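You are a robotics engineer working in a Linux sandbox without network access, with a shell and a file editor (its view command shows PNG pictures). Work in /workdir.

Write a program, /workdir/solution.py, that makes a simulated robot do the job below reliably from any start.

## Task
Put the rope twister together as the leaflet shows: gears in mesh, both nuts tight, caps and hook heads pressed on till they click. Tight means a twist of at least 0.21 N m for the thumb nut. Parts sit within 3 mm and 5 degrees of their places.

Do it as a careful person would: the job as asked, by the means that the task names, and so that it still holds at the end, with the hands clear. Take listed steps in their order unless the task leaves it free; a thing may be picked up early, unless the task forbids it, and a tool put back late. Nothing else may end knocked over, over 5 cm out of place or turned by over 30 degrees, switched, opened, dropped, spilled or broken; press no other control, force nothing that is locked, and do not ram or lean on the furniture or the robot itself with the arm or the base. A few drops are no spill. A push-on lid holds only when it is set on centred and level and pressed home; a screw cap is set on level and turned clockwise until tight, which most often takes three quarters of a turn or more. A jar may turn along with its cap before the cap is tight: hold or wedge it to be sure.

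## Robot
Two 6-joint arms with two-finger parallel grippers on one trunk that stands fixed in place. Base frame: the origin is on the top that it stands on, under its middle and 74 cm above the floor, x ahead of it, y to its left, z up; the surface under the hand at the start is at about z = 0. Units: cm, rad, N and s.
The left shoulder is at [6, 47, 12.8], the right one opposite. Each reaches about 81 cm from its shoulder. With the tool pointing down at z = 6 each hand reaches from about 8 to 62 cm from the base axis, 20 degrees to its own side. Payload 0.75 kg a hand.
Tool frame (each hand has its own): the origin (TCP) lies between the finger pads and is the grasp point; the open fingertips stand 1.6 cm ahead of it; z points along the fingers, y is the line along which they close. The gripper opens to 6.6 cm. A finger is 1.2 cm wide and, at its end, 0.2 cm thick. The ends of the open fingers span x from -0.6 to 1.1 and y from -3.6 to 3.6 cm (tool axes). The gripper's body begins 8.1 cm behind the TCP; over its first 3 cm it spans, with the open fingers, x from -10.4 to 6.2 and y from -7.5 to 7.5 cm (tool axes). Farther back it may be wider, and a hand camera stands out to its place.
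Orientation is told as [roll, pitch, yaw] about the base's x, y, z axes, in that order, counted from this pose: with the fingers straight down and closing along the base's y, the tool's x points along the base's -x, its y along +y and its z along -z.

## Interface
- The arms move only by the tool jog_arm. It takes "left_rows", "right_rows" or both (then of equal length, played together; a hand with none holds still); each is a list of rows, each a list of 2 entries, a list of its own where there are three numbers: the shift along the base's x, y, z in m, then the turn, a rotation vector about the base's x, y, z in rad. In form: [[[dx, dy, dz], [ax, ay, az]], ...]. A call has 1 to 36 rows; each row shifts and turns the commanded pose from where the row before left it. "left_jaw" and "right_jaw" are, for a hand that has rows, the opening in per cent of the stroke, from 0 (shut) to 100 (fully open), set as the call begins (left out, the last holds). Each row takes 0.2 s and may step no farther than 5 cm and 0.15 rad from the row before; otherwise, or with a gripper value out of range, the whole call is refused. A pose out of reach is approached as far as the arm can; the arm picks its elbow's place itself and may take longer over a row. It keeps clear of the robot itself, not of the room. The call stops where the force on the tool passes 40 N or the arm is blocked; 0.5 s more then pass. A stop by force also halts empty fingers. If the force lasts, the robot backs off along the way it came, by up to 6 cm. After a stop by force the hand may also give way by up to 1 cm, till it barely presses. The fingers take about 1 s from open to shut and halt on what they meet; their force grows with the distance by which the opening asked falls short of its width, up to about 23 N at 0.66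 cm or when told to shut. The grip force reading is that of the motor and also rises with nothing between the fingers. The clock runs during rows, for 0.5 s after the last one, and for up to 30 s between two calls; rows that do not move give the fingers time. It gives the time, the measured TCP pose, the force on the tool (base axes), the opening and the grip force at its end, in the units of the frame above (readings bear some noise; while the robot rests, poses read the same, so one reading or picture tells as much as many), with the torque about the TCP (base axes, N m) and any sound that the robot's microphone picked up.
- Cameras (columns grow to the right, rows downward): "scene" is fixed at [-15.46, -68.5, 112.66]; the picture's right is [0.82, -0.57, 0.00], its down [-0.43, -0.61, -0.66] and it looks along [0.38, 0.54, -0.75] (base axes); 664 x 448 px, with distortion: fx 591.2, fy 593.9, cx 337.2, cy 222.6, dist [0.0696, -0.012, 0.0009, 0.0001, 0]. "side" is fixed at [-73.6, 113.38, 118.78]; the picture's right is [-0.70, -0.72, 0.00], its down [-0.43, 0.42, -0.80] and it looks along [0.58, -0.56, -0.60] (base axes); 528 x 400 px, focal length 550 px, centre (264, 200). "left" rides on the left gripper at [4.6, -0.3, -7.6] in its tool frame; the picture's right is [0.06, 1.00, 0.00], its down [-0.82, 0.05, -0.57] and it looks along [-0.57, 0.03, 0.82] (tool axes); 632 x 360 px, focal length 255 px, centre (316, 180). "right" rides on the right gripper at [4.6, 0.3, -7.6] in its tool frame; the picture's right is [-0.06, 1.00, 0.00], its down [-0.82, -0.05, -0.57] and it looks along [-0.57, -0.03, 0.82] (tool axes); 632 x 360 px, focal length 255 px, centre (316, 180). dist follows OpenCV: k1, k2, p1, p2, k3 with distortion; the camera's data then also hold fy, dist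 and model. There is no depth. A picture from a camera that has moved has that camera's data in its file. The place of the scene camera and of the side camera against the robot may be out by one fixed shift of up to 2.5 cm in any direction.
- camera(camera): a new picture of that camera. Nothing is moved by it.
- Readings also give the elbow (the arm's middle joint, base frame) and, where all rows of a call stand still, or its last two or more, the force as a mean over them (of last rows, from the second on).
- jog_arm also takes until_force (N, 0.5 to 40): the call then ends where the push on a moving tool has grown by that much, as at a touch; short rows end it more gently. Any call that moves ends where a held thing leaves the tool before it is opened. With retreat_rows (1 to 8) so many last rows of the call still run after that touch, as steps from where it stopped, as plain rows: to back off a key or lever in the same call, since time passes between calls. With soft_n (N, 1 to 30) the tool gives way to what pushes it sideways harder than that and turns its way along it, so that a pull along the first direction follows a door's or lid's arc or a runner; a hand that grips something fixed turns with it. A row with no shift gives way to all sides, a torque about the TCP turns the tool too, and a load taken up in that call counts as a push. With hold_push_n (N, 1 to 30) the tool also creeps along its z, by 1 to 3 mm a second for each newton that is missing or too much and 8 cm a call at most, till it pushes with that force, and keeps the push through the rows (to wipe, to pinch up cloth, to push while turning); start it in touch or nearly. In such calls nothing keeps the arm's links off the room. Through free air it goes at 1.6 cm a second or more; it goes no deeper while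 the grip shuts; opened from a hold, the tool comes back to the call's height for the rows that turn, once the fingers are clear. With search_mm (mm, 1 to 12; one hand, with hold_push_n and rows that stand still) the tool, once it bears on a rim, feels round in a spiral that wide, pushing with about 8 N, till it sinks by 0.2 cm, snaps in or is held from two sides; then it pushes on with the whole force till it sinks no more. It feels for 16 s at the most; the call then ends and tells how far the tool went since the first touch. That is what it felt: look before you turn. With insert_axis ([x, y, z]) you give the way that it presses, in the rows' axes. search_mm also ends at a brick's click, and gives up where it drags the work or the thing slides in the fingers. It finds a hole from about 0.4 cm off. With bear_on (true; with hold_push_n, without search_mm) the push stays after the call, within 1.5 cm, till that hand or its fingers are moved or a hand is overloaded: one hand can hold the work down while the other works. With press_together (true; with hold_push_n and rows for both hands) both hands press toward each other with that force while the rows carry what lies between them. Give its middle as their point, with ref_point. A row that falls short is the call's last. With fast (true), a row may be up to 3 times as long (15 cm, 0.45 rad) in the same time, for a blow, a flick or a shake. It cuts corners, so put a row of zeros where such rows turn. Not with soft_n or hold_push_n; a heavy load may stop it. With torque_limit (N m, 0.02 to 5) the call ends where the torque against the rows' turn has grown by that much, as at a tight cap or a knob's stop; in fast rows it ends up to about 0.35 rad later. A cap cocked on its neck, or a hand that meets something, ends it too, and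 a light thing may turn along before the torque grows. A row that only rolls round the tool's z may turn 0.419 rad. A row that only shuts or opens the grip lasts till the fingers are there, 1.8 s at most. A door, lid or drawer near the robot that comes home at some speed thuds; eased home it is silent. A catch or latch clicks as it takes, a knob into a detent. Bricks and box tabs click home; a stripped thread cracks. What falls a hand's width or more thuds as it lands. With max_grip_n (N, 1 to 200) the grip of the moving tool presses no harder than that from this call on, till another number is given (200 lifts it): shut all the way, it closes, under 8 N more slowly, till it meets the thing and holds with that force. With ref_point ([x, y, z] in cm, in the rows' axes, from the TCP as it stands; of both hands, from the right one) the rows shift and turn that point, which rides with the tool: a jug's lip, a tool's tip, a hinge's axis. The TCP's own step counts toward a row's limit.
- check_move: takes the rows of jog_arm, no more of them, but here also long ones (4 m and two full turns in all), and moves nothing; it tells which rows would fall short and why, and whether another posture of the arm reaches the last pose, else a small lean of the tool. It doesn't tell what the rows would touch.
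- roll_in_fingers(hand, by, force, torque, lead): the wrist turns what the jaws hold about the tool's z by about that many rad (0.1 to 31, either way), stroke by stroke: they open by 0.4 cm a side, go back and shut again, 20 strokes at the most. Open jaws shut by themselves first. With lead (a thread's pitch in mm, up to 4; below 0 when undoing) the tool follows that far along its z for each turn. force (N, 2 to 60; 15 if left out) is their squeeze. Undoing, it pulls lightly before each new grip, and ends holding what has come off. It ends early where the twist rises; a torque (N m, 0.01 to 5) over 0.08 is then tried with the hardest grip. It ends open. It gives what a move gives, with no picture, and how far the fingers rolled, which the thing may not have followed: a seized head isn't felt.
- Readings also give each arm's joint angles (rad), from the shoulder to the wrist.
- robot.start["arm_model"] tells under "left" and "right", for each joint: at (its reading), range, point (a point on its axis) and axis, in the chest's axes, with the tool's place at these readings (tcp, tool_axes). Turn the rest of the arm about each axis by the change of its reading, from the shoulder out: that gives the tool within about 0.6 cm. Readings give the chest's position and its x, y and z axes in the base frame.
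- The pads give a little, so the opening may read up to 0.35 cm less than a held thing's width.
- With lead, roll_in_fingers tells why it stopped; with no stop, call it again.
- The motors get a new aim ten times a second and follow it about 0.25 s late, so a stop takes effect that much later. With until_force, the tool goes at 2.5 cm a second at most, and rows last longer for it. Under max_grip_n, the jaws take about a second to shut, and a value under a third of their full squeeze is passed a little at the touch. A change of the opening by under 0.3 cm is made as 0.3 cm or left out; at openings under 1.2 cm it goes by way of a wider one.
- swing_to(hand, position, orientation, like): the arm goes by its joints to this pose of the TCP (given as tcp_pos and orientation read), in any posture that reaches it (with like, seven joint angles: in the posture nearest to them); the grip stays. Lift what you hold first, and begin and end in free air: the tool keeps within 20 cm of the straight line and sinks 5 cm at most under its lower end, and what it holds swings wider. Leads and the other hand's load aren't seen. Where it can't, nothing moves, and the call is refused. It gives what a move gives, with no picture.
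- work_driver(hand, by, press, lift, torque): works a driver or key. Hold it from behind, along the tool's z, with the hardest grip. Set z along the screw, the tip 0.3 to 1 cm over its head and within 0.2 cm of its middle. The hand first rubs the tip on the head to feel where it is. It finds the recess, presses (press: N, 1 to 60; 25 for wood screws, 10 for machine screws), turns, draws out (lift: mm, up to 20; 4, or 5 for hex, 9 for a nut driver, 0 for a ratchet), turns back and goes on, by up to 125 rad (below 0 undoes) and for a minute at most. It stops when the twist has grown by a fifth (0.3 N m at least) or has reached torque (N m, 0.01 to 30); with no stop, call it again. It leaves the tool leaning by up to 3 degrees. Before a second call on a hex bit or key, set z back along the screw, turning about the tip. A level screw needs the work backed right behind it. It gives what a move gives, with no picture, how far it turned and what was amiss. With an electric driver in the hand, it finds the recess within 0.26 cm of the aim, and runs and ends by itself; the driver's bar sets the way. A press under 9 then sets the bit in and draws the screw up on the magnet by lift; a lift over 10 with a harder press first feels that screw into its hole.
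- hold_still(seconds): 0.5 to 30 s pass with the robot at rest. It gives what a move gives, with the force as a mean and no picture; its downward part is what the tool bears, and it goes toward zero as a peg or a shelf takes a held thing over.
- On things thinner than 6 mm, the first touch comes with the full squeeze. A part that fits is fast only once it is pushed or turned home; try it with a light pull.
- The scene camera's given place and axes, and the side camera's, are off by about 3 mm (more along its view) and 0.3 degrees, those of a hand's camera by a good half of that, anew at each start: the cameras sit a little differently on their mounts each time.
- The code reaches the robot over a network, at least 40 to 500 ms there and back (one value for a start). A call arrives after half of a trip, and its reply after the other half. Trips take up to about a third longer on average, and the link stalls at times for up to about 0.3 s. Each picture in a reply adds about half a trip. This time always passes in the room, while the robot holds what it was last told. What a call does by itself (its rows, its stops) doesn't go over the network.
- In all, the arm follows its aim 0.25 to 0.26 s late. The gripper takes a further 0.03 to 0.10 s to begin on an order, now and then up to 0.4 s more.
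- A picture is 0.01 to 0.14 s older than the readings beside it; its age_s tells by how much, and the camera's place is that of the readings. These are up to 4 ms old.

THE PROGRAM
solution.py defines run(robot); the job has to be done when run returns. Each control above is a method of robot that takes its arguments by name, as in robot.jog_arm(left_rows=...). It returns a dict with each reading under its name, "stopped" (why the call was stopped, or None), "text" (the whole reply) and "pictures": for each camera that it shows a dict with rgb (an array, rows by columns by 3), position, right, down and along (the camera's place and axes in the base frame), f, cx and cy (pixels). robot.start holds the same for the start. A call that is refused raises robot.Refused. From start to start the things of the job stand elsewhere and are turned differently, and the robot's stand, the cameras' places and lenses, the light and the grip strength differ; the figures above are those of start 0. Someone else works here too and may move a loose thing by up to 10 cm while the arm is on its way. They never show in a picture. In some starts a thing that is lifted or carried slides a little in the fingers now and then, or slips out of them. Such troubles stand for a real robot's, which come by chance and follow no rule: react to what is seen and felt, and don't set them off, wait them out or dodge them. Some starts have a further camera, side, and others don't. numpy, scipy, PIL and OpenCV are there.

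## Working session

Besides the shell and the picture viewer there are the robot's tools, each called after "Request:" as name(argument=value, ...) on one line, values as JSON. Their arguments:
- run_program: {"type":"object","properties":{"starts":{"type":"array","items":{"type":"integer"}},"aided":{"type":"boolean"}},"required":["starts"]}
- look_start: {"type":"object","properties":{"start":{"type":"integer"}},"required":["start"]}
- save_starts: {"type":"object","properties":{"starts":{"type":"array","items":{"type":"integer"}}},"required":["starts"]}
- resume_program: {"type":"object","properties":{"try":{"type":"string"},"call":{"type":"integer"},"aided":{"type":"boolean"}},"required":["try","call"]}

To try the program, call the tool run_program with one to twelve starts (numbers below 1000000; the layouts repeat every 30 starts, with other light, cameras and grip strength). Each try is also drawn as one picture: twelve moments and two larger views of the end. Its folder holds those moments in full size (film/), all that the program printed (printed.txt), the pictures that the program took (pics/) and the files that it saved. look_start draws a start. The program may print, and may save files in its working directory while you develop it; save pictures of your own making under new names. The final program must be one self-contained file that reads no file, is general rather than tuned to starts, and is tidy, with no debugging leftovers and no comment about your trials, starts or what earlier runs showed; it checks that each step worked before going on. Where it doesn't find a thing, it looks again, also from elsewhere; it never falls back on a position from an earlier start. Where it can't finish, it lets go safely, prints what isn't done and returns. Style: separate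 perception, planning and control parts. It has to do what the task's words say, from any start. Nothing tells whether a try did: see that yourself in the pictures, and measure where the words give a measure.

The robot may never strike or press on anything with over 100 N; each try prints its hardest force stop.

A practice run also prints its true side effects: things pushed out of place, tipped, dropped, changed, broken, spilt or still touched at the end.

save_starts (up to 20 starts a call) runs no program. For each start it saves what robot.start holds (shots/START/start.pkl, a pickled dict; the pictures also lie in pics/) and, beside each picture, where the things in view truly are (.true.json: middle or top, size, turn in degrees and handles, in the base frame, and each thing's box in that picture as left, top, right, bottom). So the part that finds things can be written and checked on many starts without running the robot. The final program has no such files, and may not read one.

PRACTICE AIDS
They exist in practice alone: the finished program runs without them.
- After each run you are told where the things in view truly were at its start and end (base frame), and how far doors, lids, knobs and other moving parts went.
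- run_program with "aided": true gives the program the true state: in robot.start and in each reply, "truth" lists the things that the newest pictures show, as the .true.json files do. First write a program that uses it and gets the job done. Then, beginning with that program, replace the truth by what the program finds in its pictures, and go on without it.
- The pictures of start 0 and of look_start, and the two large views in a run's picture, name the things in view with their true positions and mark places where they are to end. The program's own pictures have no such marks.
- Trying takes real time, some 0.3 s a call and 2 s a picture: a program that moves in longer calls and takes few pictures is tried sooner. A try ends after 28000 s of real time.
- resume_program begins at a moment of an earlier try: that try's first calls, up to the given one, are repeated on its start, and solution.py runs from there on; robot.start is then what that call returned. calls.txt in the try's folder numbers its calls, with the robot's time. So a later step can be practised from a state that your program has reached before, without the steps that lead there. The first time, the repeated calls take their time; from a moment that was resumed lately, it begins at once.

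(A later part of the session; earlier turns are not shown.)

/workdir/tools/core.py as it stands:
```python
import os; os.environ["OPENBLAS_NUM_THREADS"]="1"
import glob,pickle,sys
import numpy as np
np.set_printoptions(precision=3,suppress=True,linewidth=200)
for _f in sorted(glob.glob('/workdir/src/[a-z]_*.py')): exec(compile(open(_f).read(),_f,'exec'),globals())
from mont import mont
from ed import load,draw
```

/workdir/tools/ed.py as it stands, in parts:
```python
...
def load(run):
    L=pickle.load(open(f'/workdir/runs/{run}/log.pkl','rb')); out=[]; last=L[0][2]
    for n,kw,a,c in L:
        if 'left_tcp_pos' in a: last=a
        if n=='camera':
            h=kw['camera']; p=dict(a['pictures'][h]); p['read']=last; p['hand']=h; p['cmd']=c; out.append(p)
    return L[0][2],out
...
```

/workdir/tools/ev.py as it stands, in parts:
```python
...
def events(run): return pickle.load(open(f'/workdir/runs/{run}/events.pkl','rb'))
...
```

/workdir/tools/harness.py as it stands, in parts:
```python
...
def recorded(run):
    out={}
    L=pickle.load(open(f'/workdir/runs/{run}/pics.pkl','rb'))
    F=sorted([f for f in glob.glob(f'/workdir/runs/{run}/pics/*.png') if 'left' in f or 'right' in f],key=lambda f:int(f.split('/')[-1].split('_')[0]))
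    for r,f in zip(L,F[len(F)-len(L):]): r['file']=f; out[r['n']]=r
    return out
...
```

```bash
cd /workdir; sed -n 150,272p runs/026_start9/log.txt | grep -v '^#\|sight\|miss' | cut -c1-170; echo ....; sed -n 866,900p runs/026_start9/log.txt | cut -c1-170; grep 'INSPECT' runs/026_start9/log.txt | head -14
```

```text
INSPECT small gear h -0.16 tilt 0.1 0.94 TRUE [39.0, 12.2, 3.8] yaw -147.0 tilt 0
== checkpoint 127 filled 2 small gear real 203 cpu 19
PICK small gear right [28.64 -20.32 0.00] yaw 1 tilt 0.0 lean 0.00 cost 1.7 spot [16.00 -2.00 0.00] yaw 32 tilt 0.0
  again True 0.95 [28.51 -20.44 -0.21] yaw 1 tilt 0.1 (-1.4 -1.2 -2.1|-1 0 -2) TRUE [30.5, -19.2, 2.0] yaw 3.0 tilt 0
  again True 0.91 [28.50 -20.44 -0.09] yaw 1 tilt 0.1 (-0.1 -0.0 1.3|0 -1 3) TRUE [30.5, -19.2, 2.0] yaw 3.0 tilt 0
   descended (-1.3 -1.3 -0.5|0 -5 4) 0.63
  pinched (0.2 -0.1 -1.0|3 -2 5)
  load 121 [0.13 0.01 3.05] bias (-0.3 -0.1 1.0|0 5 1)
SETDOWN [16.00 -2.00 0.00] yaw 32 tilt 0.0
  follow True 0.95 (0.0 -0.0 -0.2|-0 -2 3) [16.16 -1.77 5.12] yaw 32 tilt 1.6 TRUE [17.7, -1.1, 7.0] yaw 34.0 tilt 1
PICK small gear left [16.09 -2.07 0.00] yaw 33 tilt 0.0 lean 0.00 cost 0.0 
  again True 0.96 [16.05 -2.06 -0.07] yaw 32 tilt 0.3 (-0.4 0.2 -0.7|2 4 -5) TRUE [17.6, -1.3, 2.0] yaw 34.0 tilt 0
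  again True 0.94 [16.06 -2.10 0.00] yaw 32 tilt 0.2 (0.1 -0.4 0.8|-1 -0 2) TRUE [17.6, -1.3, 2.0] yaw 34.0 tilt 0
   descended (-0.4 0.6 0.2|9 -2 -1) 0.85
  pinched (-0.2 -0.2 -0.2|-2 -2 0)
  load 120 [ 0.16 -0.01  3.07] bias (-0.0 0.0 0.0|-1 -1 -1)
  follow True 0.98 (-0.4 -0.2 0.8|3 4 13) [33.59 18.48 4.75] yaw 60 tilt 0.5 TRUE [34.4, 19.8, 6.8] yaw 63.0 tilt 0
  follow True 0.91 (0.0 0.0 0.1|1 2 -2) [33.64 18.70 3.44] yaw 62 tilt 0.3 TRUE [34.4, 20.0, 5.5] yaw 64.0 tilt 0
  lined (0, 0) (0.0 -0.0 0.4|-1 5 9)
LOWER small gear True h -0.10 (0.3 -0.4 -1.0|-5 -4 7)
INSPECT small gear h -0.04 tilt 0.1 0.96 TRUE [34.5, 19.9, 3.8] yaw 64.0 tilt 0
== checkpoint 167 filled 3 small gear real 278 cpu 22
PICK small gear right [35.57 -22.00 0.00] yaw 17 tilt 0.0 lean 0.00 cost 1.8 spot [16.00 -2.00 0.00] yaw 62 tilt 0.0
  again True 0.95 [35.41 -22.14 -0.11] yaw 17 tilt 0.2 (-1.6 -1.4 -1.1|-3 1 -1) TRUE [37.5, -20.7, 2.0] yaw 108.0 tilt 0
  again True 0.95 [35.43 -22.12 -0.05] yaw 17 tilt 0.1 (0.2 0.2 0.6|2 1 0) TRUE [37.5, -20.7, 2.0] yaw 108.0 tilt 0
   descended (-1.2 -0.3 -0.1|-4 1 5) 0.70
  pinched (-0.0 0.3 -0.2|-1 -1 -8)
  load 128 [ 0.16 -0.    3.23] bias (-0.1 -0.0 0.2|1 2 0)
SETDOWN [16.00 -2.00 0.00] yaw 62 tilt 0.0
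  follow True 0.94 (-0.3 0.1 0.7|-4 7 -9) [16.38 -1.81 4.83] yaw 62 tilt 1.1 TRUE [17.9, -1.1, 6.9] yaw 154.0 tilt 1
PICK small gear left [16.04 -2.22 0.00] yaw 63 tilt 0.0 lean 0.00 cost 0.0 
  again True 0.95 [16.08 -2.32 -0.11] yaw 62 tilt 0.3 (0.3 -1.0 -1.1|1 4 -5) TRUE [17.6, -1.5, 2.0] yaw 154.0 tilt 0
  again True 0.93 [16.07 -2.33 0.04] yaw 62 tilt 0.2 (-0.1 -0.0 1.5|0 -0 1) TRUE [17.6, -1.5, 2.0] yaw 154.0 tilt 0
   descended (-0.9 1.6 -0.8|-3 -3 2) 0.85
  pinched (-0.7 0.3 0.1|-2 1 6)
  load 102 [ 0.   -0.01  3.01] bias (0.1 -0.1 -0.3|2 -3 2)
  follow True 0.99 (-0.4 -0.0 1.1|0 9 8) [28.83 11.00 4.49] yaw 91 tilt 0.2 TRUE [29.8, 12.2, 6.6] yaw -177.0 tilt 0
  follow True 0.94 (-0.1 -0.1 0.1|2 1 3) [28.92 11.10 3.44] yaw 92 tilt 0.2 TRUE [29.9, 12.3, 5.6] yaw -176.0 tilt 1
  lined (0, 0) (-0.0 0.7 0.4|-4 1 6)
LOWER small gear True h -0.10 (0.3 -0.3 -1.0|-7 -2 4)
INSPECT small gear h -0.05 tilt 0.1 0.91 TRUE [30.0, 12.2, 3.8] yaw -176.0 tilt 0
== checkpoint 207 filled 4 small gear real 351 cpu 24
....
== checkpoint 566 filled 12 axle cap real 1199 cpu 50
PICK hook head left [34.60 31.87 0.00] yaw -0 tilt 0.0 lean 0.00 cost 0.0 
# 567 t1115 jog_ l 9 [ 0.71 25.75 -2.8 ] {'left_jaw': 54.55} -> [35.84, 32.66, 11.06] F [7.8, -4.1, 1.1] op 3.6  stops so far: 1, the hardest at 46 N
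  sight l (-0.0 0.0 -0.0|0 0 -0)
  again True 0.85 [34.55 31.64 0.04] yaw -0 tilt 0.2 (-0.5 -2.3 0.4|-1 -4 0) TRUE [35.0, 32.9, 2.1] yaw 174.0 tilt 0
# 569 t1118 jog_ l 10 [-0.34 -0.2  -4.77]  -> [35.48, 32.63, 7.31] F [1.8, -0.1, 3.4] op 3.6  stops so far: 1, the hardest at 46 N
   miss (-1.0 -2.1 6.7|-14 -4 -2) 0.58
  sight l (-0.0 0.0 0.0|-0 0 0)
  again True 0.91 [34.54 31.70 0.07] yaw -0 tilt 0.1 (-0.1 0.5 0.4|3 4 0) TRUE [35.0, 32.9, 2.1] yaw 174.0 tilt 0
# 571 t1122 jog_ l 11 [ 0.09  0.25 -0.61]  -> [35.57, 33.04, 6.79] F [2.6, 0.6, 3.2] op 3.6  stops so far: 1, the hardest at 46 N
   miss (-0.2 1.5 0.9|3 1 -3) 0.59
# 572 t1124 jog_ l 11 [ 0.01 -0.16 -0.1 ]  -> [35.48, 32.83, 6.59] F [0.5, 0.0, 3.5] op 3.6  stops so far: 1, the hardest at 46 N
   miss (-1.1 -0.4 -0.9|-3 0 -4) 0.59
# 573 t1127 jog_ l 8 [-0.19 -0.13 -4.54]  -> [35.4, 32.54, 2.14] F [0.6, -0.5, 2.9] op 3.6  stops so far: 1, the hardest at 46 N
   descended (-1.2 -1.7 1.0|-0 3 -1) 0.56
# 575 t1129 jog_ l 1 [0. 0. 0.] {'left_jaw': 0.0} -> [35.37, 32.56, 2.05] F [1.0, -0.5, 4.9] op 1.89  stops so far: 1, the hardest at 46 N
  pinched (-1.2 -1.8 -0.2|1 1 0)
  load 33 [ 0.25 -0.01  2.07] bias (-0.1 0.0 0.4|-2 5 -0)
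# 577 t1131 jog_ l 5 [ 0.65 -0.29  5.63]  -> [35.48, 32.65, 6.1] F [-0.8, 1.1, -5.5] op 1.89  stops so far: 1, the hardest at 46 N
# 578 t1134 jog_ l 9 [  3.62 -20.81   4.57]  -> [39.49, 11.86, 11.73] F [-8.7, 8.8, -3.1] op 1.89  stops so far: 1, the hardest at 46 N
# 579 t1136 jog_ l 11 [-0.14  0.11 -3.4 ]  -> [39.48, 11.79, 8.81] F [2.1, -1.6, 3.6] op 1.89  stops so far: 1, the hardest at 46 N
   miss (1.7 0.5 -5.3|1 11 9) 0.85
  sight l (-0.0 -0.0 -0.0|0 -0 0)
  follow True 1.02 (-0.1 -0.0 0.3|-1 4 0) [38.07 10.83 6.77] yaw -44 tilt 0.7 TRUE [39.1, 12.2, 8.8] yaw 129.0 tilt 0
# 581 t1140 jog_ l 12 [-0.18 -0.05 -0.42]  -> [39.47, 11.67, 8.3] F [1.7, -2.3, 4.0] op 1.89  stops so far: 1, the hardest at 46 N
   miss (1.8 -0.8 -0.9|5 -0 -5) 0.84
  sight l (-0.0 0.0 0.0|-0 0 -0)
  follow True 1.05 (-0.0 0.0 0.0|2 1 -0) [38.10 10.71 6.24] yaw -45 tilt 0.3 TRUE [39.1, 12.1, 8.3] yaw 128.0 tilt 0
# 583 t1144 jog_ l 12 [-0.18  0.08  0.09]  -> [39.3, 11.75, 8.38] F [1.9, -1.2, 2.7] op 1.89  stops so far: 1, the hardest at 46 N
   miss (0.1 0.1 0.0|-3 -1 4) 0.84
  sight l (-0.0 0.0 -0.0|0 0 0)
  follow True 1.06 (-0.1 0.0 0.1|-2 -1 -0) [37.93 10.78 6.32] yaw -45 tilt 0.3 TRUE [38.9, 12.2, 8.3] yaw 129.0 tilt 1
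  lined (0, 0) (0.1 -0.0 -0.1|-4 -3 4)
# 585 t1146 jog_ l 5 [-0.05  0.01 -1.52]  -> [39.16, 11.66, 6.88] F [2.4, -1.8, 3.9] op 1.89  stops so far: 1, the hardest at 46 N
LOWER hook head True h -0.29 (-1.2 -0.5 2.6|1 1 2)
INSPECT centre gear h -0.02 tilt 0.4 0.92 TRUE [34.5, 14.8, 3.5] yaw 52.0 tilt 0
INSPECT small gear h -0.16 tilt 0.1 0.94 TRUE [39.0, 12.2, 3.8] yaw -147.0 tilt 0
INSPECT small gear h -0.04 tilt 0.1 0.96 TRUE [34.5, 19.9, 3.8] yaw 64.0 tilt 0
INSPECT small gear h -0.05 tilt 0.1 0.91 TRUE [30.0, 12.2, 3.8] yaw -176.0 tilt 0
INSPECT crank gear h -0.05 tilt 0.3 0.93 TRUE [34.5, 7.6, 5.0] yaw -81.0 tilt 0
INSPECT spacer h -0.07 tilt 1.2 0.80 TRUE [38.9, 17.4, 2.5] yaw -15.0 tilt 0
INSPECT spacer h 0.26 tilt 0.7 0.70 TRUE [29.9, 17.4, 2.5] yaw -131.0 tilt 0
INSPECT horseshoe plate h -0.09 tilt 0.8 0.95 TRUE [34.5, 15.7, 3.6] yaw -90.0 tilt 1
INSPECT thumb nut h 0.66 tilt 1.2 0.90 TRUE [39.0, 17.3, 5.6] yaw -70.0 tilt 0
INSPECT thumb nut h 0.07 tilt 1.3 0.89 TRUE [39.0, 17.3, 5.0] yaw -57.0 tilt 0
INSPECT thumb nut h -0.06 tilt 1.2 0.96 TRUE [39.0, 17.4, 5.0] yaw -144.0 tilt 0
INSPECT thumb nut h 0.71 tilt 1.0 0.97 TRUE [30.0, 17.3, 5.6] yaw -45.0 tilt 0
INSPECT thumb nut h 0.01 tilt 1.2 0.94 TRUE [30.0, 17.3, 5.0] yaw -126.0 tilt 0
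INSPECT axle cap h -0.03 tilt 0.4 0.95 TRUE [34.5, 14.7, 6.1] yaw 87.0 tilt 0
```

```bash
cd /workdir; cat > /tmp/t.py <<'E'
import sys,pickle; sys.path.insert(0,'tools')
ev=pickle.load(open('runs/026_start9/events.pkl','rb'))
last=None
for e in ev:
    if e['n']<100: continue
    c=[(t['centre'],t.get('yaw'),t.get('tilt')) for t in e['truth'] if t['name']=='small gear' and t['centre'][0]>37.5 and t['centre'][1]>5]
    if c and c!=last: print(e['n'],e['tag'],e['kind'],c); last=c
E
python3 /tmp/t.py; sed -n 900,912p runs/026_start9/log.txt | cut -c1-200;  sed -n 566,582p runs/026_start9/log.txt | cut -c1-200
```

```text
119 follow small gear [([39.0, 12.5, 5.6], -146.0, 2)]
121 follow small gear [([39.0, 12.2, 5.4], -147.0, 0)]
127 inspect small gear [([39.0, 12.2, 3.8], -147.0, 0)]
317 follow horseshoe plate [([40.7, 11.2, 4.3], -139.0, 24)]
319 follow horseshoe plate [([40.8, 11.2, 4.3], -139.0, 24)]
329 inspect horseshoe plate [([41.5, 10.7, 3.8], -140.0, 0)]
LOWER hook head True h -0.29 (-1.2 -0.5 2.6|1 1 2)
# 586 t1147 jog_ l 1 [-0.01  0.02  0.15]  -> [39.14, 11.68, 6.83] F [1.3, -0.8, 2.1] op 1.89  stops so far: 1, the hardest at 46 N
# 587 t1148 jog_ l 1 [0. 0. 0.] {'left_jaw': 41.52} -> [39.09, 11.72, 6.73] F [0.2, 0.6, 2.2] op 2.79  stops so far: 1, the hardest at 46 N
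# 588 t1150 jog_ l 6 [ 0.1  -0.2   7.34]  -> [39.03, 11.71, 11.97] F [0.4, 0.4, -3.3] op 2.79  stops so far: 1, the hardest at 46 N
  sight l (0.0 -0.0 0.0|-0 0 -0)
INSPECT hook head none 0.41 TRUE [38.8, 12.2, 6.2] yaw 129.0 tilt 0
# 590 t1154 jog_ l 12 [-10.6   30.08   8.83]  -> [28.82, 41.24, 22.88] F [6.1, -2.5, 2.9] op 2.79  stops so far: 1, the hardest at 46 N
# 591 t1158 jog_ r 15 [-24.87  27.54   2.95] {'right_jaw': 100.0} -> [7.43, -7.08, 25.32] F [0.2, -6.6, -2.5] op 6.6  stops so far: 1, the hardest at 46 N
  sight r (0.1 -0.0 0.0|-0 0 -0)
# 593 t1160 jog_ r 7 [16.02 -0.77 -0.14] {'right_jaw': 100.0} -> [22.97, -7.33, 25.29] F [-2.8, -7.3, -4.5] op 6.6  stops so far: 1, the hardest at 46 N
  sight r (-0.0 -0.0 -0.0|-0 -0 -0)
# 595 t1163 jog_ r 5 [ 8.54  0.6  -2.21] {'right_jaw': 100.0} -> [31.81, -6.63, 22.59] F [1.9, 4.2, 2.8] op 6.6  stops so far: 1, the hardest at 46 N
  sight r (-0.0 -0.0 0.0|-0 -0 -0)
   miss (0.4 -0.4 1.3|-0 -2 -5) 0.77
# 388 t760 jog_ l 1 [0. 0. 0.] {'left_jaw': 0.0} -> [39.29, 17.15, 6.21] F [-0.5, 0.3, 5.7] op 2.81  
# 389 t766 jog_ l 28 [-0.   -0.01 -0.  ] {'torque_limit': 0.12} -> [39.32, 17.13, 6.05] F [5.5, -5.1, 10.8] op 2.82  
  roll J6 -2.77 twist 0.03 op 2.82 lag -25
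# 390 t767 jog_ l 1 [ 0.06 -0.03  0.09]  -> [39.32, 17.13, 6.05] F [3.7, -3.4, 8.6] op 2.82  
# 391 t768 jog_ l 1 [0. 0. 0.] {'left_jaw': 68.18} -> [39.28, 17.16, 6.01] F [3.6, -2.4, 2.5] op 4.52  
# 392 t772 jog_ l 14 [0.   0.01 0.  ]  -> [36.22, 14.14, 5.78] F [-13.2, -16.6, 5.0] op 4.47  
  roll J6 2.66 twist 1.89 op 4.47 lag 136
# 393 t775 jog_ l 12 [-0.1   0.06 -0.22]  -> [37.23, 14.73, 7.12] F [-10.2, -16.4, 22.7] op 4.9  
   miss (-20.4 -24.4 10.3|-56 30 -4) 0.77
# 394 t778 jog_ l 12 [ 1.99  2.44 -0.92]  -> [41.34, 19.5, 7.79] F [-3.9, 2.8, -1.0] op 4.52 stopped in row 12 (left hand): the force on the tool passed its limit at 46 N (the readings are from after 
!! TROUBLE the left arm was stopped near its goal
# 395 t779 jog_ l 1 [0. 0. 0.]  -> [41.33, 19.52, 7.81] F [-4.1, 3.5, -1.5] op 4.52  stops so far: 1, the hardest at 46 N
# 396 t780 jog_ l 1 [0. 0. 0.] {'left_jaw': 81.36} -> [41.37, 19.52, 7.81] F [2.0, -2.0, 2.1] op 5.32  stops so far: 1, the hardest at 46 N
# 397 t782 jog_ l 6 [0.13 0.08 6.23]  -> [41.5, 19.59, 12.55] F [0.7, 0.7, -4.9] op 5.34  stops so far: 1, the hardest at 46 N
# 398 t788 jog_ l 24 [-1.97 -2.53 -3.57] {'left_jaw': 100.0} -> [39.52, 17.26, 10.78] F [-7.0, 6.3, -1.6] op 6.6  stops so far: 1, the hardest at 46 N
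  sight l (-0.0 -0.0 -0.0|-0 0 -0)
```

```bash
cd /workdir; sed -n 356,460p runs/026_start9/log.txt | grep -v 'sight' | cut -c1-150; cat > /tmp/t.py <<'E'
import sys,pickle; sys.path.insert(0,'tools')
mv=pickle.load(open('runs/026_start9/moves.pkl','rb'))
last=None
for n,name,kw,a in mv:
    if n<100 or not a.get('truth'): continue
    c=[(t['centre'],t.get('yaw'),t.get('tilt')) for t in a['truth'] if t['name']=='small gear' and t['centre'][0]>37.5 and t['centre'][1]>5]
    if c and c!=last: print(n,c); last=c
E
python3 /tmp/t.py
```

```text
  pinched (-0.2 0.3 -0.1|-1 -1 0)
  load 49 [ 0.19 -0.01  1.71] bias (-0.1 -0.0 -0.0|3 -10 0)
# 262 t481 jog_ l 5 [ 0.57 -0.27  5.1 ]  -> [26.43, 33.71, 6.0] F [-0.7, 0.4, -5.9] op 1.68  
# 263 t486 jog_ l 20 [ 12.36 -16.45   3.94]  -> [39.07, 17.18, 10.33] F [-6.3, 7.1, -1.9] op 1.68  
# 264 t489 jog_ l 10 [ 0.01 -0.07 -3.27]  -> [39.43, 16.8, 7.74] F [2.0, -1.5, 3.4] op 1.68  
   miss (3.2 -3.0 -5.3|13 21 7) 0.78
  follow True 1.03 (-0.4 0.1 0.9|-4 12 -1) [38.32 15.68 5.94] yaw -120 tilt 1.0 TRUE [39.3, 17.0, 6.6] yaw -14.0 tilt 1
# 266 t492 jog_ l 12 [-0.3   0.32 -0.35]  -> [39.12, 17.11, 7.28] F [2.1, -1.8, 4.3] op 1.68  
   miss (-0.2 -0.1 -1.1|1 1 -2) 0.78
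  follow True 1.03 (-0.1 0.0 0.2|-1 0 -1) [38.03 15.97 5.45] yaw -120 tilt 0.0 TRUE [39.0, 17.3, 6.1] yaw -15.0 tilt 0
  lined (0, 0) (-0.4 -0.1 -1.4|-0 1 -1)
# 268 t494 jog_ l 4 [-0.04 -0.   -1.15]  -> [39.07, 17.1, 6.09] F [1.7, -2.0, 3.9] op 1.68  
# 269 t497 jog_ l 8 [-0.1  -0.02 -2.74]  -> [39.01, 17.08, 3.64] F [1.9, -1.7, 12.9] op 1.68  
LOWER spacer True h -0.00 (-0.8 0.6 -0.0|1 -6 -1)
# 270 t498 jog_ l 1 [ 0.06 -0.06  0.38]  -> [39.01, 17.09, 3.64] F [3.1, -3.3, 13.0] op 1.68  
# 271 t499 jog_ l 1 [0. 0. 0.] {'left_jaw': 38.33} -> [38.95, 17.11, 3.49] F [-0.2, -0.6, 4.2] op 2.48  
# 272 t501 jog_ l 6 [ 0.31 -0.13  7.08]  -> [38.92, 17.18, 8.72] F [-0.4, 0.8, -3.7] op 2.48  
INSPECT spacer h -0.07 tilt 1.2 0.80 TRUE [38.9, 17.4, 2.5] yaw -15.0 tilt 0
== checkpoint 273 filled 6 spacer real 513 cpu 34
PICK spacer left [46.11 11.34 0.00] yaw -0 tilt 0.0 lean 0.00 cost 0.1 
# 274 t503 jog_ l 5 [ 7.86 -4.55 -1.82] {'left_jaw': 51.52} -> [46.8, 12.61, 8.42] F [-9.5, 8.1, -0.6] op 3.38  
  again True 0.75 [45.94 11.47 -0.14] yaw -0 tilt 0.2 (-1.7 1.3 -1.4|2 -3 -0) TRUE [47.1, 13.0, 0.7] yaw -71.0 tilt 0
# 276 t507 jog_ l 10 [-0.47  0.27 -5.61]  -> [46.71, 12.76, 3.26] F [3.3, -1.3, 3.7] op 3.38  
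   miss (-1.1 1.6 -4.7|5 0 2) 0.90
  again True 0.88 [46.01 11.47 -0.01] yaw -0 tilt 0.1 (0.7 -0.1 1.4|-2 4 -0) TRUE [47.1, 13.0, 0.7] yaw -71.0 tilt 0
# 278 t510 jog_ l 13 [ 0.2  -0.16  0.59]  -> [46.93, 12.53, 3.8] F [2.8, -2.4, 2.5] op 3.38  
   miss (0.3 -1.0 -0.5|-2 5 -1) 0.90
# 279 t512 jog_ l 4 [-0.06  0.01 -1.81]  -> [46.77, 12.62, 2.08] F [2.6, -2.2, 3.0] op 3.38  
   descended (-1.1 0.3 0.9|-2 4 1) 0.90
# 281 t514 jog_ l 1 [0. 0. 0.] {'left_jaw': 0.0} -> [46.78, 12.62, 2.02] F [1.7, -2.0, 6.4] op 1.68  
  pinched (-0.3 0.8 0.0|-0 0 -0)
  load 42 [ 0.41 -0.01  2.  ] bias (-0.2 0.0 1.2|1 74 0)
# 283 t516 jog_ l 5 [ 0.36 -0.2   7.02]  -> [46.86, 12.8, 6.26] F [-2.4, 0.9, -5.3] op 1.68  
# 284 t519 jog_ l 12 [-16.88   4.95   3.24]  -> [30.54, 17.24, 11.18] F [6.1, -6.3, 0.3] op 1.68  
# 285 t522 jog_ l 10 [-0.4   0.11 -3.54]  -> [29.96, 17.38, 8.94] F [1.5, -1.2, 3.7] op 1.68  
   miss (-1.0 -0.9 3.1|-9 20 -6) 0.68
  follow True 0.98 (-0.1 0.0 0.3|-1 0 1) [28.91 16.13 6.89] yaw -60 tilt 1.3 TRUE [29.9, 17.2, 7.5] yaw -131.0 tilt 1
# 287 t526 jog_ l 11 [ 0.08  0.04 -1.26]  -> [30.06, 17.45, 7.65] F [2.4, -1.5, 3.4] op 1.68  
   miss (-0.0 0.5 -0.3|-0 -1 -1) 0.67
  follow True 1.01 (0.1 -0.1 -0.2|4 2 -2) [29.08 16.29 5.59] yaw -60 tilt 0.3 TRUE [30.0, 17.4, 6.2] yaw -131.0 tilt 0
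  lined (0, 0) (0.1 0.6 -0.0|2 -4 1)
# 289 t528 jog_ l 4 [-0.05 -0.01 -1.29]  -> [30.12, 17.38, 6.89] F [0.5, 1.4, 12.4] op 1.68  
LOWER spacer False h 3.04 (1.0 -0.0 30.4|-2 -8 0)
# 290 t529 jog_ l 1 [ 0.09 -0.06  0.53]  -> [30.07, 17.38, 6.41] F [-0.8, 0.0, 0.3] op 1.68  
# 291 t530 jog_ l 3 [ 0.29 -0.34  3.71]  -> [30.09, 17.37, 9.05] F [-0.6, 0.3, -5.0] op 1.68  
# 292 t533 jog_ l 11 [-0.3   0.37 -1.96]  -> [29.99, 17.45, 8.68] F [0.6, -1.3, 3.4] op 1.68  
   miss (-0.8 0.2 0.4|-3 -3 -1) 0.68
  follow True 0.96 (-1.1 0.0 0.8|-1 -74 0) [28.90 16.30 6.55] yaw -60 tilt 4.0 TRUE [29.9, 17.3, 7.3] yaw -131.0 tilt 4
# 294 t536 jog_ l 11 [-0.03 -0.1  -0.92]  -> [30.12, 17.35, 7.71] F [2.6, -1.5, 3.3] op 1.68  
   miss (1.4 0.1 -0.3|1 2 -3) 0.65
  follow True 1.09 (-0.1 0.0 0.5|-0 5 -0) [29.19 16.24 5.52] yaw -60 tilt 0.2 TRUE [30.2, 17.3, 6.3] yaw -131.0 tilt 0
# 296 t540 jog_ l 12 [-0.11 -0.01  0.08]  -> [30.09, 17.24, 7.99] F [1.6, -0.7, 4.0] op 1.68  
   miss (0.7 -1.1 2.0|1 1 1) 0.65
  follow True 1.10 (0.1 -0.0 -0.1|4 3 -0) [29.14 16.13 5.81] yaw -60 tilt 0.2 TRUE [30.1, 17.2, 6.6] yaw -131.0 tilt 0
# 298 t544 jog_ l 11 [-0.08  0.11 -0.22]  -> [29.94, 17.35, 7.76] F [1.2, -0.1, 3.3] op 1.68  
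   miss (-0.6 0.1 -0.0|-4 -1 -1) 0.65
  follow True 1.10 (0.0 0.0 -0.0|-3 1 0) [29.01 16.23 5.60] yaw -60 tilt 0.4 TRUE [30.0, 17.3, 6.4] yaw -131.0 tilt 0
  lined (0, 0) (-0.6 -0.1 0.1|-7 -1 -1)
# 300 t546 jog_ l 4 [-0.05 -0.01 -1.3 ]  -> [29.85, 17.33, 6.28] F [1.6, -1.3, 3.8] op 1.68  
# 301 t548 jog_ l 8 [-0.11 -0.03 -2.61]  -> [29.75, 17.38, 3.81] F [0.8, -1.9, 6.3] op 1.68  
LOWER spacer True h -0.14 (-1.6 1.4 -1.4|-7 1 -4)
# 302 t549 jog_ l 1 [ 0.02 -0.02  0.14]  -> [29.75, 17.38, 3.8] F [-1.0, 0.3, 8.5] op 1.68  
# 303 t550 jog_ l 1 [0. 0. 0.] {'left_jaw': 38.33} -> [29.75, 17.39, 3.7] F [2.4, -1.6, 3.0] op 2.48  
# 304 t552 jog_ l 6 [ 0.36 -0.13  6.66]  -> [29.74, 17.67, 8.65] F [-1.3, 0.0, -4.6] op 2.48  
INSPECT spacer h 0.26 tilt 0.7 0.70 TRUE [29.9, 17.4, 2.5] yaw -131.0 tilt 0
== checkpoint 305 filled 7 spacer real 571 cpu 36
PICK horseshoe plate left [22.10 43.39 0.00] yaw -84 tilt 0.0 lean 0.00 cost 0.0 
# 306 t560 jog_ l 33 [-6.21 22.27 -2.12] {'left_jaw': 69.7} -> [24.11, 39.42, 8.43] F [-0.4, -1.1, 3.8] op 4.57  
  again True 0.99 [22.09 43.36 0.13] yaw -84 tilt 0.4 (-0.0 -0.3 1.3|6 3 -0) TRUE [22.5, 43.2, 0.5] yaw 98.0 tilt 0
# 308 t564 jog_ l 10 [-0.25 -0.1  -4.77]  -> [23.85, 39.34, 3.66] F [0.2, -0.7, 4.0] op 4.57  
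   miss (0.7 -0.4 -0.1|13 13 0) 0.36
  again True 0.96 [22.12 43.38 0.10] yaw -84 tilt 0.5 (0.3 0.2 -0.3|2 -1 1) TRUE [22.5, 43.2, 0.5] yaw 98.0 tilt 0
# 310 t566 jog_ l 3 [-0.08 -0.1  -1.75]  -> [23.68, 39.19, 1.93] F [1.5, 0.3, 5.2] op 4.57  
   descended (-0.9 -1.0 0.3|13 12 1) 0.35
# 312 t568 jog_ l 1 [0. 0. 0.] {'left_jaw': 0.0} -> [23.56, 39.24, 1.78] F [0.3, -0.8, 5.1] op 2.86  
  pinched (-3.3 -0.2 0.1|6 2 46)
  load 139 [0.37 5.2  1.87] bias (-0.0 -0.0 -0.0|-2 -0 -1)
# 314 t570 jog_ l 5 [ 0.41 -0.12  4.87]  -> [23.37, 39.45, 5.97] F [0.3, 0.3, -10.7] op 2.91  
# 315 t577 jog_ l 30 [ 10.85 -19.4    4.93]  -> [34.73, 20.17, 11.08] F [-6.5, 7.2, -2.5] op 2.86  
# 316 t580 jog_ l 10 [-0.08  0.03 -3.1 ]  -> [34.92, 19.79, 8.7] F [1.2, -2.1, 5.5] op 2.84  
   miss (1.8 -1.1 -4.5|22 12 5) 0.70
  follow True 0.70 (-0.4 -0.8 6.1|38 -266 -48) [33.64 13.53 6.15] yaw 91 tilt 16.4 TRUE [34.8, 15.7, 6.7] yaw -85.0 tilt 16
# 318 t584 jog_ l 15 [-0.62 -0.3   0.01]  -> [34.25, 19.49, 8.5] F [1.6, -0.6, 4.3] op 2.82  
   miss (-0.8 -0.2 -1.5|5 5 -3) 0.62
  follow True 0.92 (1.6 0.0 -0.6|12 97 -53) [33.53 13.48 6.25] yaw 91 tilt 5.1 TRUE [34.4, 15.6, 6.8] yaw -87.0 tilt 5
# 320 t588 jog_ l 12 [0.44 0.22 0.01]  -> [34.6, 19.67, 8.52] F [2.3, -0.8, 3.0] op 2.82  
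   miss (-1.1 -0.2 -0.1|-1 -4 0) 0.64
  follow True 0.90 (0.0 -0.0 -0.0|3 -3 2) [33.41 13.49 6.32] yaw 88 tilt 0.2 TRUE [34.4, 15.6, 6.8] yaw -90.0 tilt 0
117 [([38.7, 11.9, 8.5], -148.0, 4)]
118 [([39.0, 12.5, 5.6], -146.0, 2)]
120 [([39.0, 12.2, 5.5], -147.0, 0)]
122 [([39.0, 12.2, 4.6], -147.0, 0)]
123 [([39.0, 12.2, 3.8], -147.0, 0)]
315 [([39.2, 11.5, 4.3], -147.0, 23)]
316 [([40.7, 11.2, 4.3], -139.0, 24)]
318 [([40.8, 11.2, 4.3], -139.0, 24)]
325 [([41.5, 10.7, 3.8], -140.0, 0)]
380 [([41.5, 10.6, 3.8], -140.0, 0)]
386 [([41.5, 10.7, 3.8], -140.0, 0)]
```

```bash
cd /workdir; cat > /tmp/t.py <<'E'
import sys,pickle,glob,re; sys.path.insert(0,'tools')
for run in sorted(glob.glob('runs/026_*')):
    mv=pickle.load(open(run+'/moves.pkl','rb'))
    out=[];last=None
    for n,name,kw,a in mv:
        c=[(t['centre'][2],t.get('yaw'),t.get('tilt')) for t in a.get('truth') or [] if t['name']=='horseshoe plate']
        if c and c[0][0]>0.7 and len(out)<4: out.append((n,)+c[0])
    print(run[-7:],out)
E
python3 /tmp/t.py; grep -h -A4 'PICK horse' runs/026_*/log.txt | grep -c PICK; grep -A16 'PICK horse' runs/026_*/log.txt | grep pinched
```

```text
start10 []
start11 [(339, 4.4, 107.0, 0), (340, 10.7, -90.0, 2), (341, 7.1, -90.0, 1), (343, 6.7, -90.0, 0)]
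start12 [(296, 4.7, -126.0, 0), (297, 10.0, -90.0, 1), (298, 7.5, -90.0, 2), (300, 6.8, -90.0, 0)]
_start3 [(268, 4.7, -142.0, 0), (269, 10.0, -90.0, 1), (270, 7.6, -90.0, 2), (272, 6.7, -90.0, 1)]
_start4 [(375, 4.7, 79.0, 1), (376, 10.4, -90.0, 2), (377, 7.0, -90.0, 2), (379, 6.8, -90.0, 0)]
_start5 [(327, 4.6, -90.0, 0), (328, 9.0, -90.0, 1), (329, 7.8, -90.0, 1), (331, 6.8, -90.0, 0)]
_start6 [(300, 4.4, -92.0, 0), (301, 10.4, -90.0, 1), (302, 7.6, -90.0, 1), (304, 6.8, -90.0, 0)]
_start7 [(307, 4.8, -83.0, 0), (308, 10.3, -90.0, 1), (309, 7.5, -90.0, 1), (311, 6.9, -90.0, 0)]
_start8 [(363, 4.9, 133.0, 0), (364, 10.5, -95.0, 3), (365, 10.6, -91.0, 3), (366, 7.2, -90.0, 2)]
_start9 [(314, 4.4, 100.0, 14), (315, 9.0, -89.0, 34), (316, 6.7, -85.0, 17), (318, 6.8, -87.0, 5)]
9
runs/026_start11/log.txt-  pinched (0.0 -0.3 -0.2|-0 0 0)
runs/026_start12/log.txt-  pinched (-1.4 -1.6 -0.2|-0 2 1)
runs/026_start3/log.txt-  pinched (0.4 0.4 0.1|1 -1 1)
runs/026_start4/log.txt-  pinched (-0.2 -0.7 -0.3|-0 -0 1)
runs/026_start5/log.txt-  pinched (-0.1 -1.2 -0.2|-1 1 -3)
runs/026_start6/log.txt-  pinched (-0.0 0.9 -0.5|1 1 0)
runs/026_start7/log.txt-  pinched (-0.3 -0.2 -0.4|-2 1 1)
runs/026_start8/log.txt-  pinched (-0.4 0.5 -0.1|-0 0 -1)
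runs/026_start9/log.txt-  pinched (-3.3 -0.2 0.1|6 2 46)
```

```bash
cd /workdir; cat src/g_watch.py; cat src/e_bench.py
```

```text
def turned_like(kind, placed, other):
    """Of the poses in which a part looks the same, the one that is turned most like another."""
    change = yaw_of(inverse(placed) @ other)
    return placed @ upright(0, 0, 0, change - (wrap(change, kind.period) if kind.period else 0))


def find_again(thing, picture, reach, blockers):
    """Updates the pose of a part that stands about where it stood. Returns whether it is there."""
    yaws = yaw_trials(thing.kind) if reach > 1 else [0.0]
    found = search_standing(thing.kind, picture, thing.pose, reach, yaws, blockers)
    if found is None or found[0].support < (0.6 if reach > 1 else 0.5):
        return False
    thing.pose = turned_like(thing.kind, found[1], thing.pose)
    return True


def pinched(thing, tool, picture):
    """The pose of a part that the fingers have just closed on, and so pushed to their middle."""
    kind = thing.kind
    aside = (inverse(tool) @ thing.pose @ np.r_[kind.grip, 1])[1] * tool[:2, 1]
    guesses = [upright(*-aside) @ thing.pose @ upright(0, 0, 0, yaw) for yaw in (yaw_trials(kind) if kind is NUT else [0])]
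    fits = [fit_pose(kind, [picture], guess, (0.2, 0.2, 0.03, 0.003, 0.003, 0.06), (6, 4, 3, 2, 1.5, 1.5))
            for guess in guesses]
    return max(fits, key=lambda found: found[0].support)[1]


class Load:
    """A part in the fingers, with its pose in the tool's frame.

    Only changes in how it looks are believed, so that flaws of its model cancel."""

    GIVE = np.array([0.2, 0.03, 0.2, 0.015, 0.06, 0.04])

    def __init__(self, kind, held, picture, mount):
        self.kind, self.pose, self.mount = kind, held, mount
        self.amount, self.look = self.fit(picture, held, (6, 4, 3, 2, 1.5, 1.5))

    @staticmethod
    def moved(held, step):
        """A pose after a shift and a turn about the place where the fingers pinch."""
        pinch = upright(*(GRIP_CENTRE - UP * 0.5))
        return pinch @ nudge(step) @ inverse(pinch) @ held

    def fit(self, picture, held, reaches):
        view = picture, self.kind.shape, lambda x: inverse(self.mount) @ self.moved(held, x), ()
        fit = fit_edges([view], np.zeros(6), self.GIVE, reaches)
        return fit.amount, self.moved(held, fit.x)

    def follow(self, picture):
        """Updates the pose from a new picture. Returns whether the part is still to be seen."""
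        amount, look = self.fit(picture, self.look, (4, 3, 2, 1.5, 1.5))
        if amount < 0.65 * self.amount:
            trials = [inverse(self.mount) @ self.moved(self.look, [0, 0, slide, 0, pivot, 0])
                      for slide in np.arange(-0.4, 1.7, 0.4) for pivot in np.arange(-0.4, 0.41, 0.1)]
            found = [(amount, look)] + [self.fit(picture, self.mount @ to_camera, (6, 4, 3, 2, 1.5, 1.5))
                                        for _, to_camera in sweep(picture, self.kind.shape, trials, 20, 2)[:8]]
            amount, look = max(found, key=lambda trial: trial[0] * (1 - norm(difference(trial[1], self.look)[3:])))
        if amount < 0.45 * self.amount:
            return False
        self.pose, self.look = look @ inverse(self.look) @ self.pose, look
        return True


def follow_turn(gear, picture, load, bench):
    """Updates the yaw of a fitted gear."""
    def blockers(view):
        return bench.blockers(view, gear) + [(load.kind.shape, inverse(load.mount) @ load.pose)]
    fits = [fit_pose(gear.kind, [picture], gear.pose @ upright(0, 0, 0, share * gear.kind.period),
                     (0.03, 0.03, 0.03, 0.003, 0.003, 0.05), (3, 2, 1.5), blockers) for share in (0, -0.25, 0.25, 0.5)]
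    fit, seen = max(fits, key=lambda found: found[0].support)
    if fit.support > 0.6 and fit.amount > 25:
        gear.pose = upright(*gear.pose[:3, 3], yaw_of(seen))


def sees_from_above(arm, kind, placed):
    """Whether a hand is close above a part's grip, where its camera has the part in view."""
    x, y, z = apply(inverse(arm.tool), apply(placed, [0, 0, kind.grip[2]]))
    return np.hypot(x, y) < 1 + norm(kind.grip[:2]) and 5 < z < 12 and arm.opening > kind.width - 0.6


def find_on_pin(kind, picture, lowest, span, blockers):
    """The pose of a part that sits on a pin, up to span above its lowest place there, or None."""
    trials = [inverse(picture.pose) @ raised(lowest, height) @ upright(0, 0, 0, yaw)
              for height in np.arange(0, span + 0.3, 0.3) for yaw in yaw_trials(kind)]
    fits = []
    for _, to_camera in sweep(picture, kind.shape, trials, 2, 1, blockers(picture))[:4]:
        seen = picture.pose @ to_camera
        guess = upright(*lowest[:2, 3], seen[2, 3], yaw_of(seen))
        fits.append(fit_pose(kind, [picture], guess, (0.02, 0.02, 0.3, 0.01, 0.01, 0.1), (3, 2, 1.5, 1.5), blockers))
    fit, seen = max(fits, key=lambda found: found[0].support, default=(None, None))
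    return seen if fit is not None and fit.support > 0.55 else None


class Wire:
    """The loop on a hook head, which lies in the head's x-z plane, as a shape for the edge search."""

    ANGLES = np.linspace(-0.5, np.pi + 0.5, 24)
    POINTS = np.insert(polar(0.7, ANGLES) + (0, 3.35), 1, 0, axis=1)
    TANGENTS = np.insert(polar(1.0, ANGLES + np.pi / 2), 1, 0, axis=1)

    def edges(self, eye):
        aside = 0.12 * unit(np.cross(self.TANGENTS, eye - self.POINTS))
        points = np.vstack([self.POINTS - aside, self.POINTS + aside])
        return points, np.tile(self.TANGENTS, (2, 1)), np.zeros(len(points), int)

    def yaw(self, picture, head):
        """The yaw of the loop on a head that stands at a pose."""
        trials = [inverse(picture.pose) @ head @ upright(0, 0, 0, yaw) for yaw in np.arange(16) * np.pi / 16]
        return yaw_of(picture.pose @ sweep(picture, self, trials, 3)[0][1])


# ======================================================================================
# Perception: the base and the parts
# ======================================================================================

class Bench:
    """What is known of the table: the base, the loose parts and those that are fitted."""

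    def __init__(self):
        self.base = self.leaflet = None
        self.loose, self.fitted = [], []
        self.ground, self.bare = np.zeros(TableMap.SIZE), np.zeros(TableMap.SIZE, bool)

    def fitted_one(self, kind):
        return next(thing for thing in self.fitted if thing.kind is kind)

    def missing(self):
        """How many parts of each kind are neither fitted nor known to lie on the table."""
        known = [thing.kind for thing in self.loose + self.fitted]
        return {kind: kind.count - known.count(kind) for kind in KINDS}

    def take_stock(self, pictures, feet):
        """Finds the loose parts and the obstacles anew."""
        table, self.loose = TableMap(pictures, self.base), []
        if self.leaflet is None:
            self.leaflet = table.find_leaflet()
        self.loose = find_parts(pictures, table, self, self.missing())
        self.map_ground(table, feet)

    def map_ground(self, table, feet):
        """Notes the heights of all that is no part: the robot, the leaflet and whatever else lies about."""
        def within(centre, radius):
            return np.linalg.norm(TableMap.XY - centre, axis=-1) < radius
        parts = np.any([within(thing.xy, thing.kind.shape.radius + 1.8) for thing in self.loose] + [
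            TableMap.inside(self.base, BASE_OUTLINE[0] - 1.8, BASE_OUTLINE[2] + 1.8)], axis=0)
        clutter = cv2.morphologyEx(((table.odd > 0.7) & ~parts).astype(np.uint8), cv2.MORPH_OPEN, np.ones((5, 5)))
        layers = [2.5 * clutter] + [height * within(np.mean(feet, axis=0) - TRUNK_SETBACK, radius)
                                    for radius, height in TRUNK]
        layers += [height * within(foot, radius) for foot in feet for radius, height in ARM_FOOT]
        if self.leaflet is not None:
            depth = (TableMap.XY - self.leaflet[:2, 3]) @ self.leaflet[:2, 0]
            under = TableMap.inside(self.leaflet, (0, -LEAFLET_WIDTH / 2), (LEAFLET_DEPTH, LEAFLET_WIDTH / 2))
            layers.append(under * np.minimum(2 * np.ceil(LEAFLET_SLOPE * depth / 2), LEAFLET_HEIGHT))
        self.ground = np.max(layers, axis=0)
        self.bare = (table.seen > 0.3) & (self.ground == 0)

    def is_free(self, xy):
        """Whether a spot lies on this job's stretch of the table and not under the leaflet."""
        if self.leaflet is None or abs(xy[1] - self.base[1, 3]) > WORK_SPAN:
            return abs(xy[1] - self.base[1, 3]) <= WORK_SPAN
        depth, aside, _ = apply(inverse(self.leaflet), [*xy, 0])
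        return depth < 0 or abs(aside) > LEAFLET_WIDTH / 2

    def blockers(self, picture, apart=None, base=True):
        to_camera = inverse(picture.pose)
        found = [(thing.kind.shape, to_camera @ thing.pose) for thing in self.fitted if thing is not apart]
        return found + [(BASE, to_camera @ self.base)] * base

    def find_base(self, calibration, picture):
        """Searches a picture from straight above for the base."""
        middle = picture.on_level([picture.lens[1:3] - (0, 50)], BASE_TOP)[0]
        trials = [inverse(picture.pose) @ upright(*middle, yaw) @ upright(-2, 0)
                  for yaw in np.radians(np.arange(0, 360, 5))]
        fits = []
        for _, rough in sweep(picture, BASE, trials, 120, 4)[:6]:
            trials = [rough @ upright(0, 0, z, yaw) for z in (-1.5, 0, 1.5) for yaw in (-0.04, 0, 0.04)]
            fits.append(fit_base(picture, sweep(picture, BASE, trials, 8, 2)[0][1], 1.5, ()))
        fit, to_camera = max(fits, key=lambda found: found[0].support)
        if fit.support < 0.6:
            return False
        seen = picture.pose @ to_camera
        self.base = upright(*seen[:2, 3], BASE_TOP, yaw_of(seen))
        calibration.add_sighting(picture, fit.matches[0], self.base, to_camera)
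        return True

    def sight_base(self, calibration, picture, held=()):
        """Corrects a picture's pose, and the calibration, by the base if the picture shows it."""
        to_camera = inverse(picture.pose) @ self.base
        blockers = self.blockers(picture, base=False) + list(held)
        if calibration.count < 4:
            trials = [to_camera @ upright(0, 0, z, yaw) for z in (-1, 0, 1) for yaw in np.linspace(-0.12, 0.12, 9)]
            found, doubt = sweep(picture, BASE, trials, 40 + 30 * (calibration.count == 0), 2, blockers), 1.0
        else:
            found, doubt = sweep(picture, BASE, [to_camera], 6, 1, blockers), 0.15
        if not found:
            return False
        fit, to_camera = fit_base(picture, found[0][1], doubt, blockers)
        if fit.support < 0.55 or fit.amount < 40:
            return False
        calibration.add_sighting(picture, fit.matches[0], self.base, to_camera)
        calibration.locate(picture)
        return True


def fit_base(picture, to_camera, doubt, blockers):
    reaches = (8, 6, 4, 3, 2, 1.5) if doubt > 0.5 else (3, 2, 1.5, 1.5)
    fit = fit_edges([(picture, BASE, lambda x: nudge(x) @ to_camera, blockers)], np.zeros(6),
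                    np.repeat([doubt, doubt / 20], 3), reaches)
    return fit, nudge(fit.x) @ to_camera


def yaw_trials(kind):
    if not kind.period:
        return [0.0]
    return np.arange(0, kind.period, 0.2 / kind.shape.radius)


def fit_pose(kind, pictures, guess, spread, reaches, blockers=lambda picture: ()):
    """Refines a part's pose; the spread is that of its shift and turn in its own axes."""
    views = [(p, kind.shape, lambda x, near=inverse(p.pose) @ guess: near @ nudge(x), blockers(p)) for p in pictures]
    fit = fit_edges(views, np.zeros(6), spread, reaches)
    return fit, guess @ nudge(fit.x)


def search_standing(kind, picture, guess, reach, yaws, blockers=lambda picture: ()):
    """The best fit of a part that stands at the guess's height, up to reach cm from it, or None."""
    scale = picture.lens[0] / norm(picture.pose[:3, 3] - guess[:3, 3])
    trials = [inverse(picture.pose) @ guess @ upright(0, 0, 0, yaw) for yaw in yaws]
    found = sweep(picture, kind.shape, trials, int(reach * scale) + 1, 1 + (reach * scale > 25), blockers(picture))
    fits = []
    for score, to_camera in found[:3]:
        if score < 0.93 * found[0][0]:
            break
        seen = picture.pose @ to_camera
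        foot = picture.on_level(picture.pixels([seen[:3, 3]]), guess[2, 3])[0]
        fits.append(fit_pose(kind, [picture], upright(*foot, yaw_of(seen)), (0.5, 0.5, 0.12, 0.004, 0.004, 0.15),
                             (4, 3, 2, 1.5, 1.5), blockers))
    return max(fits, key=lambda found: found[0].support, default=None)
```

```bash
cd /workdir; cat > /tmp/t.py <<'E'
import sys; sys.path.insert(0,'tools')
from harness import *
rec=recorded('026_start9')
ims=[cv2.imread(rec[n]['file']) for n in (309,311,313,317)]
cv2.imwrite('/tmp/a.png',np.vstack([np.hstack(ims[:2]),np.hstack(ims[2:])]))
mv=pickle.load(open('runs/026_start9/moves.pkl','rb'))
for n,name,kw,a in mv:
    if 309<n<319: print(n,[t for t in a['truth'] if t['name']=='horseshoe plate'], a['left_orientation'],a['left_grasp_force'])
E
python3 /tmp/t.py | cut -c1-330
```

```text
310 [{'name': 'horseshoe plate', 'centre': [22.5, 43.2, 0.5], 'size': [11.5, 13.4, 1.0], 'yaw': 98.0, 'tilt': 0, 'foot_top_z': [0.0, 1.0]}] [0.072, -0.021, 0.056] 0.1
312 [{'name': 'horseshoe plate', 'centre': [22.2, 43.2, 0.6], 'size': [11.5, 13.4, 1.0], 'yaw': 101.0, 'tilt': 1, 'foot_top_z': [0.0, 1.1]}] [0.073, -0.018, 0.054] 25.3
314 [{'name': 'horseshoe plate', 'centre': [22.0, 43.2, 4.4], 'size': [11.5, 13.4, 1.0], 'yaw': 100.0, 'tilt': 14, 'foot_top_z': [1.9, 6.8]}] [0.08, -0.014, 0.071] 25.1
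315 [{'name': 'horseshoe plate', 'centre': [34.2, 16.0, 9.0], 'size': [11.5, 13.4, 1.0], 'yaw': -89.0, 'tilt': 34, 'foot_top_z': [4.2, 13.9]}] [-0.071, 0.045, 3.051] 25.5
316 [{'name': 'horseshoe plate', 'centre': [34.8, 15.7, 6.7], 'size': [11.5, 13.4, 1.0], 'yaw': -85.0, 'tilt': 17, 'foot_top_z': [3.9, 9.6]}] [-0.071, 0.049, 3.037] 24.9
318 [{'name': 'horseshoe plate', 'centre': [34.5, 15.6, 6.8], 'size': [11.5, 13.4, 1.0], 'yaw': -87.0, 'tilt': 5, 'foot_top_z': [5.6, 7.9]}] [-0.019, 0.323, 2.965] 25.7
```

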